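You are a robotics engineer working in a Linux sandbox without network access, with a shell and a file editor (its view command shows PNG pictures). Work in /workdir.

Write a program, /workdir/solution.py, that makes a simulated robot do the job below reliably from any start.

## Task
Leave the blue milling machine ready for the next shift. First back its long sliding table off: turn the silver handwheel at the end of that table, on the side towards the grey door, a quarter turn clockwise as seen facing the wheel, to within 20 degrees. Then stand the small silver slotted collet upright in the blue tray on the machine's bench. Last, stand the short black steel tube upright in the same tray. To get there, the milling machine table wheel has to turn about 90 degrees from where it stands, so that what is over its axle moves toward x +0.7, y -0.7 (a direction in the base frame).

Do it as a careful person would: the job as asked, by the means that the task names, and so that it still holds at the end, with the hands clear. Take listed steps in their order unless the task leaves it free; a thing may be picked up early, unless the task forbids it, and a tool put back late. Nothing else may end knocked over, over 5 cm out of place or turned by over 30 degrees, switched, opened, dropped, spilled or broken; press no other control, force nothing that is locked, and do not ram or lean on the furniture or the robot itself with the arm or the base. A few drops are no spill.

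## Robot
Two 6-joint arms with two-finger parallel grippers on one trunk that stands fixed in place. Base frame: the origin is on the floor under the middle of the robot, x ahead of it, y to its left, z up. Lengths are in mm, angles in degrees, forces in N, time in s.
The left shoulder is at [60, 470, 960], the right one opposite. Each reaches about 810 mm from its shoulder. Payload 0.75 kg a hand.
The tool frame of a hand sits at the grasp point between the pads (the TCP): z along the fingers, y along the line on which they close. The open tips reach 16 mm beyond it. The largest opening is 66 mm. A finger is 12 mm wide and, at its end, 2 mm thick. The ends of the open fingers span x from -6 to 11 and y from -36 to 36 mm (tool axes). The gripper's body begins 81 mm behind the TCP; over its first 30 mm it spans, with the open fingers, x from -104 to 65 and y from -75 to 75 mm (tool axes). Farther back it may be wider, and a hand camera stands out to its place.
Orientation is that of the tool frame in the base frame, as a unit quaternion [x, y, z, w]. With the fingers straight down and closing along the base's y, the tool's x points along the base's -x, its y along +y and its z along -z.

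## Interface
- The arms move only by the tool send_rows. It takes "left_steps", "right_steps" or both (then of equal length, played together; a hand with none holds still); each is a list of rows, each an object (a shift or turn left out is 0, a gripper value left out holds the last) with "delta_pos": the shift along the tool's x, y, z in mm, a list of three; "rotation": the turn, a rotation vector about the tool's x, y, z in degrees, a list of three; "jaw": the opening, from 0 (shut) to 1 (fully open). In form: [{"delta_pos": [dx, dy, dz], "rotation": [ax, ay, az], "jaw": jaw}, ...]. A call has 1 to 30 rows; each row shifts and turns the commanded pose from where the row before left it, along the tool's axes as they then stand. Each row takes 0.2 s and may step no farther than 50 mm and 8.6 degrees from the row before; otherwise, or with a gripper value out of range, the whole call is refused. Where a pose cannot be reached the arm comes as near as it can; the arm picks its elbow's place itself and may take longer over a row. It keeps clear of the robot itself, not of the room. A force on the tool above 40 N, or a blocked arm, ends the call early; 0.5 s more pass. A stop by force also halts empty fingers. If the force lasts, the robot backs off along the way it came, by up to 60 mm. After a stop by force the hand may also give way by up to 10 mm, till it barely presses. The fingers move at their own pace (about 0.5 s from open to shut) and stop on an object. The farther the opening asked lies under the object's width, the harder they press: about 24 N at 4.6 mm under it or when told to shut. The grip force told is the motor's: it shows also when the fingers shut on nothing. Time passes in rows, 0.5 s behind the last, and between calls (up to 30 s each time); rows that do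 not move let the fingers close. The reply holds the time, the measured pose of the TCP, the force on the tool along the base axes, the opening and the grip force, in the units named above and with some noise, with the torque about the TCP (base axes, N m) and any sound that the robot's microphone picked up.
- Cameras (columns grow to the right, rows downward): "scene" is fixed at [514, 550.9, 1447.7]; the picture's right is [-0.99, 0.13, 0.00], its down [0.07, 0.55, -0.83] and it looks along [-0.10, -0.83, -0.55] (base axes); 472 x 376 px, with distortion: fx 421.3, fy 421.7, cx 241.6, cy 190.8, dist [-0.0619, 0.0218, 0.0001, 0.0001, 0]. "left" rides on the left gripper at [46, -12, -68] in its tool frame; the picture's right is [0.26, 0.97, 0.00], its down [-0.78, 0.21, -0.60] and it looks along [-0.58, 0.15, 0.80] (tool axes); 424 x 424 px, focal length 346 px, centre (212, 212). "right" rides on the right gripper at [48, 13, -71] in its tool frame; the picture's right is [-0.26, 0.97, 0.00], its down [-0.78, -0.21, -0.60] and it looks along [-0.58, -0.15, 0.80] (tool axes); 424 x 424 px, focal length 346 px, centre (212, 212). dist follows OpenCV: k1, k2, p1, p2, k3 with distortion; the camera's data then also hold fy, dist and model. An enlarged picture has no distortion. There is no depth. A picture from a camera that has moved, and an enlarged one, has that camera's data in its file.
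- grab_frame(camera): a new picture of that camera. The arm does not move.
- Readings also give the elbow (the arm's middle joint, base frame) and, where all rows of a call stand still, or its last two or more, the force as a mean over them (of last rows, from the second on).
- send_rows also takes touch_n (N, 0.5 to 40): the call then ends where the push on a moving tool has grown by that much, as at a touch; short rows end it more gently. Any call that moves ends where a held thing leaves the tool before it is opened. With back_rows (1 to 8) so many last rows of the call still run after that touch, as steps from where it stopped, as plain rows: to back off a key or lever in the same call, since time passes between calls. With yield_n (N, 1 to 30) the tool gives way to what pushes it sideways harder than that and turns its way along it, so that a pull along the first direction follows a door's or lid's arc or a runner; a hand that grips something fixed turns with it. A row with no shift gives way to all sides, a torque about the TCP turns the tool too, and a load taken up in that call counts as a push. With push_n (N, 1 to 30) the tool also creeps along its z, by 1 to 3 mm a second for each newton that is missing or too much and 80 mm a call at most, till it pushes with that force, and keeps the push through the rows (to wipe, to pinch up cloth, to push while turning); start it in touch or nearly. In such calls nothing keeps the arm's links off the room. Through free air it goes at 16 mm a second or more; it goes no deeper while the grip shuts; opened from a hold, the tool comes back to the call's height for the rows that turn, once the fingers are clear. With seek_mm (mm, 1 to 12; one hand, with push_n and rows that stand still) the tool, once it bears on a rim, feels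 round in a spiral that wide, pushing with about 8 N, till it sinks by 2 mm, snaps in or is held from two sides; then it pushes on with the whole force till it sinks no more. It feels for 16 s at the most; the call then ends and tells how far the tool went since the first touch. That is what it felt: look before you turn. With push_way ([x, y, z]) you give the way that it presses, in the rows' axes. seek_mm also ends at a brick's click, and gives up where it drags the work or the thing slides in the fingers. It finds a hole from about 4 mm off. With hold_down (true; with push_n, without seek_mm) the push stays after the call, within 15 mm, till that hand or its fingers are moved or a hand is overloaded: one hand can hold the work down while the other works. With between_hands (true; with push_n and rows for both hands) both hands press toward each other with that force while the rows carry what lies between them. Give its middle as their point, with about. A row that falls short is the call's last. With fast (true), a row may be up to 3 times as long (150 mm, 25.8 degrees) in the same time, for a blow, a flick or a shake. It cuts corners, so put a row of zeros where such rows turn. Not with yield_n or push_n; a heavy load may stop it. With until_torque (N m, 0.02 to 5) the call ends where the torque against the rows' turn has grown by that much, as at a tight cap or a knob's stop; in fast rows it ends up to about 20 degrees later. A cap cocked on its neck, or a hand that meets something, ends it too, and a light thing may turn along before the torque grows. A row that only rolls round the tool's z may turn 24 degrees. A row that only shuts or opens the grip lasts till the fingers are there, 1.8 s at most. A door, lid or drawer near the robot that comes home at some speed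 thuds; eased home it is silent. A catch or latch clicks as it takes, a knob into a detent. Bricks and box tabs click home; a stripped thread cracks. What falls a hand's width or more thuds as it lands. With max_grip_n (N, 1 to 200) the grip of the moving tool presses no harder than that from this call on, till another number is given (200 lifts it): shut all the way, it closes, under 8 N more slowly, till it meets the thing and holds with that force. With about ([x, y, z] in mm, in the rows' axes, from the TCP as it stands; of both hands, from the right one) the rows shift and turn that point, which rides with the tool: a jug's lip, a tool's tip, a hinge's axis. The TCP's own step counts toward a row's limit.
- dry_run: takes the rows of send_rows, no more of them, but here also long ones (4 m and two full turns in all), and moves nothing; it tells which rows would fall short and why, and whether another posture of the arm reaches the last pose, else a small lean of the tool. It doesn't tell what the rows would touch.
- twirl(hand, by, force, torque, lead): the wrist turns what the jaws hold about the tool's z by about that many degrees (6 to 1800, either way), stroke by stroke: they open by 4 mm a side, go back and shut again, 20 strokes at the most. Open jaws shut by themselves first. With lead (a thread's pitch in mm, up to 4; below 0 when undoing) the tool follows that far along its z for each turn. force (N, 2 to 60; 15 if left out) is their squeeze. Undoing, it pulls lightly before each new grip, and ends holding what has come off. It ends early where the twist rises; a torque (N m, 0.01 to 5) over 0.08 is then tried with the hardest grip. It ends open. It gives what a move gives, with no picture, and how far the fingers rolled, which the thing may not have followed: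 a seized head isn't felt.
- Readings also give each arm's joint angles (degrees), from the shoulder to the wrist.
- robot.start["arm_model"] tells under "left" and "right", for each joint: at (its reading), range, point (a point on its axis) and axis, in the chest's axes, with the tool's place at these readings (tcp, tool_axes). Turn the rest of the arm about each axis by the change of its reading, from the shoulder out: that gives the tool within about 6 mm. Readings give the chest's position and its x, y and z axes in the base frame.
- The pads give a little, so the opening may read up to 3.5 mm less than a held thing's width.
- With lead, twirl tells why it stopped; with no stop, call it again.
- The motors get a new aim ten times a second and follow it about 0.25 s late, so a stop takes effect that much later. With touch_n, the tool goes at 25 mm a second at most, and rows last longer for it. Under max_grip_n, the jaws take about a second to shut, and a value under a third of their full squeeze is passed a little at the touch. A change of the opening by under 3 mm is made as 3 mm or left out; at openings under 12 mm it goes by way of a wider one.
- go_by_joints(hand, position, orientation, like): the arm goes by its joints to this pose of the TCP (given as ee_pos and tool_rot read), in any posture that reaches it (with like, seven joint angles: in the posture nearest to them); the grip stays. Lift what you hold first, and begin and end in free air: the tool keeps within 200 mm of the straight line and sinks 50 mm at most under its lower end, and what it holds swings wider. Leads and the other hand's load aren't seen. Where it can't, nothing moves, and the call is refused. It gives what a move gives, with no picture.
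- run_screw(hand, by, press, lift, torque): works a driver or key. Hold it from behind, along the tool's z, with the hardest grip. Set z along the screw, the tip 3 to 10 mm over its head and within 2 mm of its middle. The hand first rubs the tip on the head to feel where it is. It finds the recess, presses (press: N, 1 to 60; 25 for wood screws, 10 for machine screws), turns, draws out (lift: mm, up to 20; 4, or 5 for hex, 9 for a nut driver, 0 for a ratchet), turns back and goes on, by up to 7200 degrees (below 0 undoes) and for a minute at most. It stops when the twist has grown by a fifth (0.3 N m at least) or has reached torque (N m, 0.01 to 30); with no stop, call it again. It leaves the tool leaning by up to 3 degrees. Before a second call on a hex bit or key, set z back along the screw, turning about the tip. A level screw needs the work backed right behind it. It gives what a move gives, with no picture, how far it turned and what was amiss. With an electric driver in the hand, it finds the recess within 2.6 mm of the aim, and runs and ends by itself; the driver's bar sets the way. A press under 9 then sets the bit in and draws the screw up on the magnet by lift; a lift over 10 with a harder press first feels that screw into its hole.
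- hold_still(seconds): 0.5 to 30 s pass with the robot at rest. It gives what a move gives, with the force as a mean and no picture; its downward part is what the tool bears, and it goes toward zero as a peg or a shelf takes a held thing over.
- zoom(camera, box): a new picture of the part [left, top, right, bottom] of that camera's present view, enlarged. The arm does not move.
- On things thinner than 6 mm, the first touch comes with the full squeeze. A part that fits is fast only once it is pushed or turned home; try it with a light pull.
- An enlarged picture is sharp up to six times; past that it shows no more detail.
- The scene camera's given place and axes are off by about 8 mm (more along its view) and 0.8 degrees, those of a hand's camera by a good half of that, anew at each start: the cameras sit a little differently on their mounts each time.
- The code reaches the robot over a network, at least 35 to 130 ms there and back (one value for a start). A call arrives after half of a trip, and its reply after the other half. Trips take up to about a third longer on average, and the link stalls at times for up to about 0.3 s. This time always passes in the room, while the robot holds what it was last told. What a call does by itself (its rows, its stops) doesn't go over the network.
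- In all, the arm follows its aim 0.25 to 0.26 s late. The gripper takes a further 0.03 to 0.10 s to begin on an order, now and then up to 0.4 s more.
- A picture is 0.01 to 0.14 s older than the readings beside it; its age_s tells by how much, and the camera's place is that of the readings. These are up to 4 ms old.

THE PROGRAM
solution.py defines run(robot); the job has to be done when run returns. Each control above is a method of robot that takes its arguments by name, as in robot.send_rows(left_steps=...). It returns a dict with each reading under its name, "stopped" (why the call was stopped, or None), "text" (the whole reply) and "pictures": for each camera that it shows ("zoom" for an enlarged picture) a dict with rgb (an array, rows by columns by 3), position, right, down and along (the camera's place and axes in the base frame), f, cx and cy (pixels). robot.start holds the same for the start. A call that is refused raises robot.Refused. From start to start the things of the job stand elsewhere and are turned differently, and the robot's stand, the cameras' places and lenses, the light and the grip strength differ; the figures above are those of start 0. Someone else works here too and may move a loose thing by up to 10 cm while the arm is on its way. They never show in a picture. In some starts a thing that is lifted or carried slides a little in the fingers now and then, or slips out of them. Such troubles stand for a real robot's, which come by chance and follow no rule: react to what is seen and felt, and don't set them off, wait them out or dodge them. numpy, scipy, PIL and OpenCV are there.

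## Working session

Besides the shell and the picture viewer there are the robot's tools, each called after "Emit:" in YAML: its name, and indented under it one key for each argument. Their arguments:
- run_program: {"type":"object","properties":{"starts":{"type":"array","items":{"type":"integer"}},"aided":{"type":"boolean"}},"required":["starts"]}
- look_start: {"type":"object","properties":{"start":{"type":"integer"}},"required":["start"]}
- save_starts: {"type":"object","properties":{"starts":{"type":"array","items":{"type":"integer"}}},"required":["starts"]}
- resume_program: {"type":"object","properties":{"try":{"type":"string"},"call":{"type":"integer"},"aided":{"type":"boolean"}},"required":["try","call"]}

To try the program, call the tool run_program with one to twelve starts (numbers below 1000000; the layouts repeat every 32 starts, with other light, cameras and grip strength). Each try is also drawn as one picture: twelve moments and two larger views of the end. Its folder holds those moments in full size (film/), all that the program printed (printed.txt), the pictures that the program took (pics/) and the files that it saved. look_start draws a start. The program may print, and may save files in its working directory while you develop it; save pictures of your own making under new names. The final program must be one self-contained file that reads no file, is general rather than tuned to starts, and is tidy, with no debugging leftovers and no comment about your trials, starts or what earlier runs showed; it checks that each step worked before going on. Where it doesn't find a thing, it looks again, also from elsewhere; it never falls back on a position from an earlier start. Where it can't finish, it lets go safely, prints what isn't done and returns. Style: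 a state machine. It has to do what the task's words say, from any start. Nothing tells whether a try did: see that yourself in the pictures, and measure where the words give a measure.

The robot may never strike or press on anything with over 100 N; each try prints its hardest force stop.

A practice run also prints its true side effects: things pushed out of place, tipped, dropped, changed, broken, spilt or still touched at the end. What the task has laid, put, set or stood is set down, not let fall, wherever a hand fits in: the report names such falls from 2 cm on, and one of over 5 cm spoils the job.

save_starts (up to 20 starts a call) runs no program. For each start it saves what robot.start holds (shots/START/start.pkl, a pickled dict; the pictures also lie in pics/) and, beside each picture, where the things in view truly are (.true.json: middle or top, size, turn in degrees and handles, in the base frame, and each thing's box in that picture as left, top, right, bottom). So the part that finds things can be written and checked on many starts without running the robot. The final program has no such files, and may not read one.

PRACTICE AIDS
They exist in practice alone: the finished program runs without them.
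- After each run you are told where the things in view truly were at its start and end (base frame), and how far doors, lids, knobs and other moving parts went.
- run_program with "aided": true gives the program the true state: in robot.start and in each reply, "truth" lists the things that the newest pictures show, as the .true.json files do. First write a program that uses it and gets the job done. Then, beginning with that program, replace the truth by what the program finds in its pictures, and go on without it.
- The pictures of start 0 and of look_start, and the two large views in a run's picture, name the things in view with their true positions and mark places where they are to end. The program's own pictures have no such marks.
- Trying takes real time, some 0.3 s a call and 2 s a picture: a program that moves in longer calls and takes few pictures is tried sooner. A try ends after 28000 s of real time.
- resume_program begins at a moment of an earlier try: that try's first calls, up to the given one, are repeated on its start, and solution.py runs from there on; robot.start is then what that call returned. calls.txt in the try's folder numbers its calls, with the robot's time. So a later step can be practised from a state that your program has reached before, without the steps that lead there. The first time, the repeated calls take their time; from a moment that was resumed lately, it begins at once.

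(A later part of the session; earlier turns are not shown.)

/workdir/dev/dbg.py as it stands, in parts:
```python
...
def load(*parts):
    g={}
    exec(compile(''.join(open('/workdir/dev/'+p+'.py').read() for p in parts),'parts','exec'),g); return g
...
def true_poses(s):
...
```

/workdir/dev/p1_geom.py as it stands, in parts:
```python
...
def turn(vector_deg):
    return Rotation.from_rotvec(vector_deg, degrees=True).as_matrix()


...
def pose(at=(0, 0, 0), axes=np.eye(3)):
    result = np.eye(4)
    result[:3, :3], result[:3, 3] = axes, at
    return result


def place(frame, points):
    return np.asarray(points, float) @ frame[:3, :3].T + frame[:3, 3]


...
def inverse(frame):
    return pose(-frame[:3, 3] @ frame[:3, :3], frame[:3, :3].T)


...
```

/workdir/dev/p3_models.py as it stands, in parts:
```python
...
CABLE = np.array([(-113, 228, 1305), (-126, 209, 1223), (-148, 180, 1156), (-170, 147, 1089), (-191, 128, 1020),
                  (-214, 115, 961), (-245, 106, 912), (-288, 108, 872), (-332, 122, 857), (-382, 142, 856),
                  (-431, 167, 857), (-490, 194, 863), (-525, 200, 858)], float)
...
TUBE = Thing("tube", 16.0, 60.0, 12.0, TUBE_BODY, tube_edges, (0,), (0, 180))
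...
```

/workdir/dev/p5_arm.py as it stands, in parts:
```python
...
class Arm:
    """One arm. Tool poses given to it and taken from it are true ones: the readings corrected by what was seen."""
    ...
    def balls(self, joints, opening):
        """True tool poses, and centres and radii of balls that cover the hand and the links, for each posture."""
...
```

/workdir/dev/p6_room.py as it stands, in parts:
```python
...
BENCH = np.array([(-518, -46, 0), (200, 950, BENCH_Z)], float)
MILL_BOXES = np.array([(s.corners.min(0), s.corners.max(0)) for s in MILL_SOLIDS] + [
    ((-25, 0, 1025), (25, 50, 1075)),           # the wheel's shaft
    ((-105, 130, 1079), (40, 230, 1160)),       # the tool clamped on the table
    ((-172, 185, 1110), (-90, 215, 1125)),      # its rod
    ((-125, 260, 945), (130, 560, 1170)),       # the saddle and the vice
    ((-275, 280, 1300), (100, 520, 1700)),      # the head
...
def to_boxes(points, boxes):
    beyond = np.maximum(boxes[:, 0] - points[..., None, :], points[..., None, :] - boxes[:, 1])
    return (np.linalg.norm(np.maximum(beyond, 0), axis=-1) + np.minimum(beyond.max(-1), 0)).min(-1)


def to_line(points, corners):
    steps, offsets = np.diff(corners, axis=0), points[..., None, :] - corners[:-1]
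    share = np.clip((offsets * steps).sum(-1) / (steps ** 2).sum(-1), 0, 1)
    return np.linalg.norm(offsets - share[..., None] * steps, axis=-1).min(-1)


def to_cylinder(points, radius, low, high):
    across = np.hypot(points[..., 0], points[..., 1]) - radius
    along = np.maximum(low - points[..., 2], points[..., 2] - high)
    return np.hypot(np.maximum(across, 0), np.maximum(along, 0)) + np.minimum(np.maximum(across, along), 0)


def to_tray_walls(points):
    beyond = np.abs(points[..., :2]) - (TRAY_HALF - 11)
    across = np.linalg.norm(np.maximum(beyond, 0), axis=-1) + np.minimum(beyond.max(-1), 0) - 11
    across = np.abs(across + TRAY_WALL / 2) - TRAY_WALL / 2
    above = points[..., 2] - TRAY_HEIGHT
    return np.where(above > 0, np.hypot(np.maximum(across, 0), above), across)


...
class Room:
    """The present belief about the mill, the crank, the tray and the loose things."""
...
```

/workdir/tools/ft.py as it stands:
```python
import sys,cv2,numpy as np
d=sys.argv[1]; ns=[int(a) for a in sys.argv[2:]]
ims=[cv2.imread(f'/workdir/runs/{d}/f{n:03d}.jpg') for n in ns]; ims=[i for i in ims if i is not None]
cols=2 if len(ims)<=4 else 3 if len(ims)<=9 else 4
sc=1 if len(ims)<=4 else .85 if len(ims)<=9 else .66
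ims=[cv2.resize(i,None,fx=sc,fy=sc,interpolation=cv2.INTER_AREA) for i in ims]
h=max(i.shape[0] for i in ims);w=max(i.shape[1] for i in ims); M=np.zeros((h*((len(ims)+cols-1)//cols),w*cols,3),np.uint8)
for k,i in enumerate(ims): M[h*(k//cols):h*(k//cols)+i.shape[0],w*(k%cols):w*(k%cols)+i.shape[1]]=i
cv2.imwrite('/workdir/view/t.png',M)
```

```bash
cd /workdir/runs; grep -n "stays 21" -B14 019_start24/log.txt | head -n 22 | cut -c1-170; grep "plan" 019_start24/log.txt | head -3; grep -n "^RECOVER" -B4 -A2 019_start13/log.txt | head -n 8 | cut -c1-170; cd /workdir; n=$(grep "stays 21" -B14 runs/019_start24/log.txt | grep -o "#[0-9]*" | head -3 | tr -d '#'); python tools/ft.py 019_start24 $n; cp view/t.png view/a.png; python tools/ft.py 019_start31 30 40 46 79 82 107; python - <<'E'
import cv2,numpy as np
a=cv2.imread('/workdir/view/a.png');b=cv2.imread('/workdir/view/t.png')
w=max(a.shape[1],b.shape[1]); p=lambda i:np.pad(i,((0,0),(0,w-i.shape[1]),(0,0)))
cv2.imwrite('/workdir/view/t.png',np.vstack([p(a),p(b)]))
E
```

```text
92-  plan 18.4 right lean 43 [[37.4 42.5 72.4 40.  77.9 -9.5]] [[ 43.9  33.6  62.4 -76.5  45.7  99.3]]
93-APPROACH cpu 25 err [-0.6  2.9 -0.7] [-1.1  1.1  3.4]
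94-      t 131.6 r 18 at [330.8 -89.8 971.3] q [49. 48. 53. 14. 98. 50.] lead [ 0.1 -0.7 -0.7  0.4  0.   0.3] F [-12. -15.  -3.] 65.9 0.0 [89.1] 
95-    #23 track collet_edges 0.61/1.00 at [321.4 -96.8 862.1] moved [-0.1  0.9  0. ] [2.5 1.8 0.2] hand [ 0.  -0.2  1.4] [-0.4 -0.3  0. ]
96-GRASP cpu 25 err [-0.1  2.7 -2. ] [-0.8  0.8  3.5]
97-      t 134.9 r 12 at [ 380.2 -123.5  917.4] q [31. 42. 64. 40. 89. -9.] lead [-0.2 -0.6  0.2  0.2 -0.1 -0.3] F [2. 2. 5.] 65.9 0.0 [89.1] 
98-      t 136.3 r 3 at [ 380.4 -123.7  915.7] q [31. 42. 64. 40. 89. -9.] lead [-0.2 -0.4  0.3  0.2 -0.1 -0.2] F [-2. -1.  4.] 46.0 0.2 [89.1] 
99-    #24 track collet_edges 0.75/1.00 at [320.9 -97.2 862.1] moved [-0.6 -0.3  0. ] [-3.6 -0.2 -0.3] hand [0.5 0.3 0.6] [ 0.6 -0.  -0.1]
100-      t 138.3 r 6 at [ 359.  -108.7  890.3] q [ 34.  42.  68.  41.  84. -10.] lead [ 0.2 -0.6  0.5  0.5 -0.  -0. ] F [4. 1. 5.] 46.0 0.0 [89.1] 
101-    #25 track collet_edges 0.79/1.00 at [320.9 -97.1 862.1] moved [0.  0.1 0. ] [-1.4  1.6  0.8] hand [-0.1 -0.2  1.3] [ 0.3 -0.2 -0.2]
102-      t 140.2 r 5 at [ 351.  -102.9  881.3] q [ 35.  40.  69.  42.  84. -10.] lead [ 1.8 -2.1  1.   0.8 -0.8 -0.5] F [13. -6. 21.] 45.6 0.2 [89.1] 
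103-      t 141.5 r 4 at [ 351.2 -103.   881.1] q [ 35.  41.  69.  42.  83. -10.] lead [ 2.5 -2.9  1.1  1.  -1.  -1. ] F [ 16. -10.  31.] 45.6 0.2 [89.1] 
104-      t 142.9 r 4 at [ 351.1 -103.   881.5] q [ 35.  40.  69.  42.  84. -10.] lead [ 3.3 -3.5  1.4  0.9 -1.6 -1.4] F [4. 2. 1.] 45.6 0.0 [89.1] ['stopped in row 4 (ri
105-      t 144.2 r 4 at [ 351.1 -103.   881.4] q [ 35.  41.  69.  42.  83. -10.] lead [ 3.3 -3.6  1.2  0.7 -1.4 -1.5] F [4. 3. 2.] 45.6 0.0 [89.1] ['stopped in row 4 (ri
106:  SETBACK the right hand stays 21 mm from its aim
--
201-  plan 18.3 right lean 42 [[37.6 39.9 69.  39.4 81.4 -7.9]] [[ 42.7  33.8  61.  -71.   44.   94.1]]
202-APPROACH cpu 52 err [ 1.8  4.2 -4.8] [-0.3 -2.   3. ]
203-      t 256.0 r 16 at [ 297.1 -113.5  971.7] q [56. 62. 75. -1. 79. -1.] lead [-0.  -0.9 -0.4  0.5 -0.  -0.3] F [ -7. -12.  -2.] 65.9 0.2 [89.1] 
204-    #59 track collet_edges 0.59/1.00 at [324.5 -93.6 862.2] moved [2.8 4.3 0. ] [ 0.2 -2.7  0.2] hand [-0.6 -0.8  6.9] [ 0.1  0.1 -0.1]
205-GRASP cpu 52 err [  2.9   4.1 -11.7] [-0.4 -2.   3.1]
206-      t 259.1 r 11 at [ 376.8 -120.   925.2] q [34. 42. 62. 36. 89. -6.] lead [-0.1 -1.1 -0.7  0.3  0.4  0.1] F [-15.  -8.   0.] 65.9 0.0 [89.1] 
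  plan 2.0 right lean 30 [[ 65.1  62.9  99.7 -36.7  37.8  71.5]] [[ 35.4  32.3  45.1 -12.2  49.3  22.3]]
  plan 18.4 right lean 43 [[37.4 42.5 72.4 40.  77.9 -9.5]] [[ 43.9  33.6  62.4 -76.5  45.7  99.3]]
  plan 18.4 right lean 43 [[37.7 41.7 71.6 39.8 78.6 -9. ]] [[ 43.6  33.3  61.4 -74.6  45.7  97.6]]
75-      t 100.8 r 3 at [339.4 -59.  880.6] q [ 61.  56.  86. -17.  45.  33.] lead [-0.1 -0.3 -0.5  0.6 -0.3 -0.5] F [ -7. -13.  -1.] 21.6 32.5 [90.1] 
76-      t 102.8 r 7 at [340.1 -58.2 921.2] q [ 61.  59.  82. -15.  52.  30.] lead [-0.   2.3 -0.5  0.4  0.1 -0.5] F [ -0.  -0. -12.] 21.6 32.7 [90.1] 
77-      t 106.6 r 16 at [343.4 -55.6 904.8] q [ 54.  28.  30.   5. 110.  15.] lead [-0.1 -0.  -0.2  0.4  0.1 -0.1] F [-22. -29.  -6.] 21.6 33.1 [90.1] 
78-      t 108.0 r 3 at [343.5 -55.5 904.6] q [ 54.  28.  29.   5. 110.  15.] lead [-0.1  0.  -0.2  0.4  0.1 -0.1] F [-15. -20.  -3.] 35.7 0.1 [90.1] 
79:RECOVER cpu 21 err [-5.3  2.   3.6] [-2.8  0.4  5.3]
80-  SETBACK the right arm cannot go there on a straight line
81:RECOVER cpu 21 err [-5.3  2.   3.6] [-2.8  0.4  5.3]
82-  SETBACK the right arm cannot go there on a straight line
```

View /workdir/view/t.png

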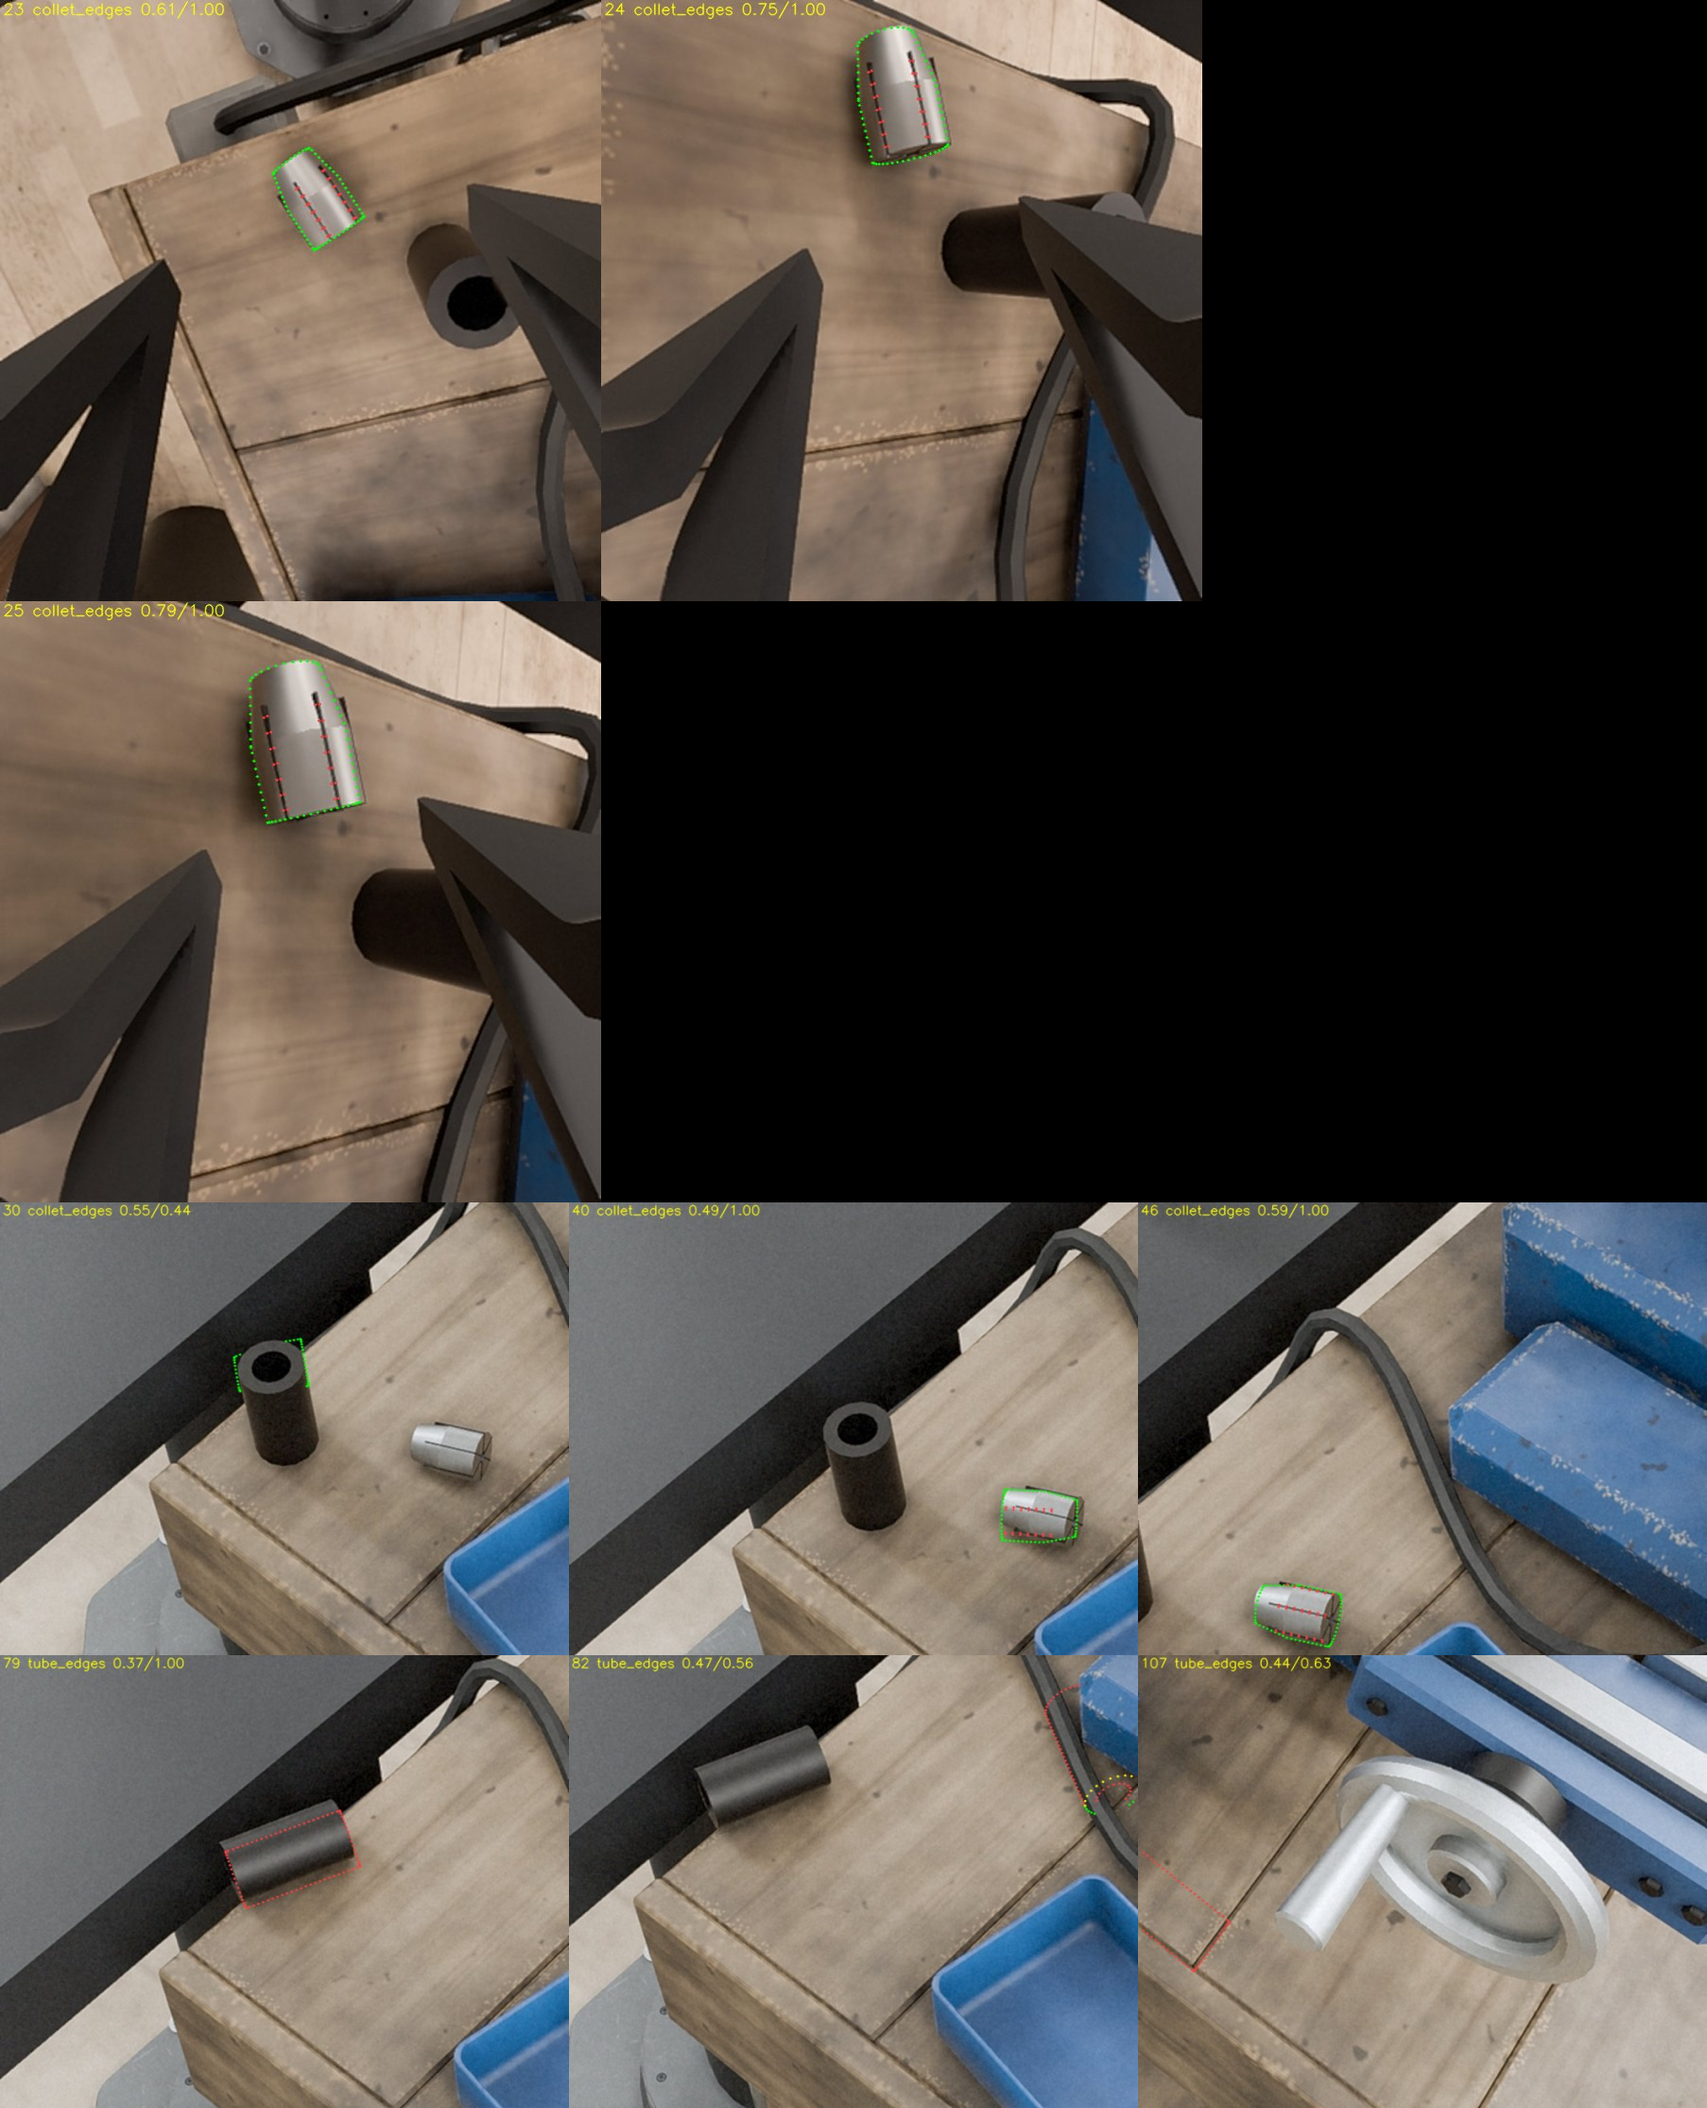

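```bash
cd /workdir/dev; cat t8.py | head -30; grep "  mill" ../runs/019_start24/log.txt; cat > t19.py <<'E'
from dbg import *
g=load('p1_geom','p2_vision','p3_models','p4_find','p5_arm','p6_room','p7_plan'); globals().update(g)
class R: pass
r=R(); r.start=pickle.load(open('/workdir/shots/24/start.pkl','rb'))
arms=[Arm(r,'right'),Arm(r,'left')]; a=arms[0]; room=Room(arms); T=true_poses(24)
room.mill=T['mill']; room.tray=pose((*T['tray'][:2,3],850),T['tray'][:3,:3]); room.things={TUBE:T['tube']}; room.crank=145
a.error=pose((-0.1,2.7,-2),turn([-.8,.8,3.5]))
for q in ([35,40.5,69,42,83.5,-10],[37.4,42.5,72.4,40,77.9,-9.5]):
    tools,c,rad=a.balls(np.array([q],float),46); c=c[0]
    on=place(inverse(room.mill),c); print(tools[0])
    for name,d in (('boxes',to_boxes(on,MILL_BOXES)),('cable',to_line(on,CABLE)-7),('bench',to_boxes(on,BENCH[None])),('tray',to_tray_walls(place(inverse(room.tray),c))),('tube',to_cylinder(place(inverse(T['tube']),c),16,-30,30))):
        k=np.argmin(d-rad); print(name,round((d-rad)[k],1),place(inverse(tools[0]),c[k]),rad[k],on[k])
E
python t19.py
```

```text
import os; os.environ['OMP_NUM_THREADS']=os.environ['OPENBLAS_NUM_THREADS']='1'
from dbg import *
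import time,types
globals().update(load('p1_geom','p2_vision','p3_models','p4_find','p5_arm','p6_room','p7_plan')); cv2.setNumThreads(1)
np.set_printoptions(precision=0)
def setup(s):
    st=pickle.load(open(f'../shots/{s}/start.pkl','rb')); T=true_poses(s); rb=types.SimpleNamespace(start=st)
    R,L=Arm(rb,'right'),Arm(rb,'left'); room=Room([R,L]); room.mill=T['mill']; room.tray=T['tray']; room.tray[2,3]=850; room.things={COLLET:T['collet'],TUBE:T['tube']}; room.crank=-124.6
    L.reading=pose((160,285,1100),aim(-61,0)); R.reading=pose((224,-339,1100),aim(38,0))
    return room,R,L
def one(s):
    room,R,L=setup(s); t0=time.time(); out='%d'%s
    if 'w' in sys.argv[1]:
      for k in range(2):
        arm,hold=plan_stroke(room,room.crank-45); g=pose(crank_point(room,room.crank))@hold; q=crank_paths(room,arm,arm.joints(g),np.linspace(room.crank,room.crank-45,4))[:,0]
        out+=' %s %s %s cl%.0f t%.1f'%(arm.side[0],q[0],q[-1],room.clearance(arm,q,66,leave_out=['crank']).min(),time.time()-t0); room.crank-=45
    room.crank=-214.6
    if 't' in sys.argv[1]:
      for th in (COLLET,TUBE):
        t0=time.time(); p=plan_move(room,th,*tray_targets(room,th))
        if p is None: out+='\n    %s NONE'%th.name; continue
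        a=p.arm; ld=Load(th,p.grip); end=p.place@p.grip
        out+='\n    %s %.1f %s lean %.0f/%.0f pick %s cl%.0f place %s cl%.0f at %s t%.1f'%(th.name,p.cost,a.side[0],angle_between(-p.pick[:3,2],UP),np.linalg.norm(p.grip[:3,3]),a.joints(p.pick)[0,2:],room.clearance(a,a.joints(p.pick),approach_opening(th),leave_out=[th])[0],a.joints(p.place)[0,2:],room.clearance(a,a.joints(p.place),release_opening(th),ld)[0],place(inverse(room.tray),end[:3,3])[:2],time.time()-t0)
        room.things[th]=end
    return out
if __name__=='__main__':
    import multiprocessing as mp
    with mp.get_context('fork').Pool(2) as p:
        for o in p.imap(one,[int(a) for a in sys.argv[2:]] or range(32)): print(o,flush=True)
  mill [ 811.9 -155.2    0. ] -0.8224850103138659
[[  -0.76   -0.25   -0.6   349.25]
 [  -0.55    0.73    0.4  -104.49]
 [   0.34    0.64   -0.69  878.22]
 [   0.      0.      0.      1.  ]]
boxes 88.2 [-15.38  38.05 -42.  ] 10.205000000000002 [-433.09   64.91  926.24]
cable 64.2 [ -82.    7. -121.] 25.0 [-327.27   47.47  938.15]
bench 0.9 [ -0.97 -24.3   13.  ] 2.5 [-461.89   33.55  853.39]
tray 45.5 [ -82.   -7. -121.] 25.0 [-323.84   37.26  929.21]
tube 6.6 [-11.22  33.8  -25.  ] 7.4 [-445.45   66.33  913.22]
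[[ -0.78  -0.29  -0.55 339.17]
 [ -0.54   0.75   0.39 -97.45]
 [  0.3    0.6   -0.74 869.64]
 [  0.     0.     0.     1.  ]]
boxes 82.1 [-15.38  38.05 -42.  ] 10.205000000000002 [-446.65   73.11  919.04]
cable 67.0 [ -82.   -7. -121.] 25.0 [-338.03   45.28  930.65]
bench -7.4 [ -0.97 -24.3   13.  ] 2.5 [-470.22   39.96  845.11]
tray 59.3 [ -82.   -7. -121.] 25.0 [-338.03   45.28  930.65]
tube 1.2 [-15.38  38.05 -42.  ] 10.205000000000002 [-446.65   73.11  919.04]
```

```bash
cd /workdir; ls; ls dev; cat build.sh 2>/dev/null || cat dev/build.sh; wc -l dev/p*.py
```

```text
__pycache__
dev
pics
runs
shots
solution.py
start0
tools
view
build.sh
bundle.py
dbg.py
e1.py
e2.py
e3.py
e4.py
e5.py
exp_common.py
hookA.py
hookB.py
kin.py
log.py
old
p1_geom.py
p2_vision.py
p3_models.py
p4_find.py
p5_arm.py
p6_room.py
p7_plan.py
p8_job.py
t1.py
t10.py
t11.py
t12.py
t13.py
t14.py
t15.py
t16.py
t17.py
t18.py
t19.py
t2.py
t3.py
t4.py
t5.py
t6.py
t7.py
t8.py
t9.py
topple.py
#!/bin/sh
cd /workdir/dev; cat p1_geom.py p2_vision.py p3_models.py p4_find.py p5_arm.py p6_room.py p7_plan.py p8_job.py "$@" > ../solution.py; python -m pyflakes ../solution.py 2>/dev/null || python -m py_compile ../solution.py
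  134 dev/p1_geom.py
  210 dev/p2_vision.py
  140 dev/p3_models.py
  144 dev/p4_find.py
  241 dev/p5_arm.py
  174 dev/p6_room.py
  170 dev/p7_plan.py
  501 dev/p8_job.py
 1714 total
```

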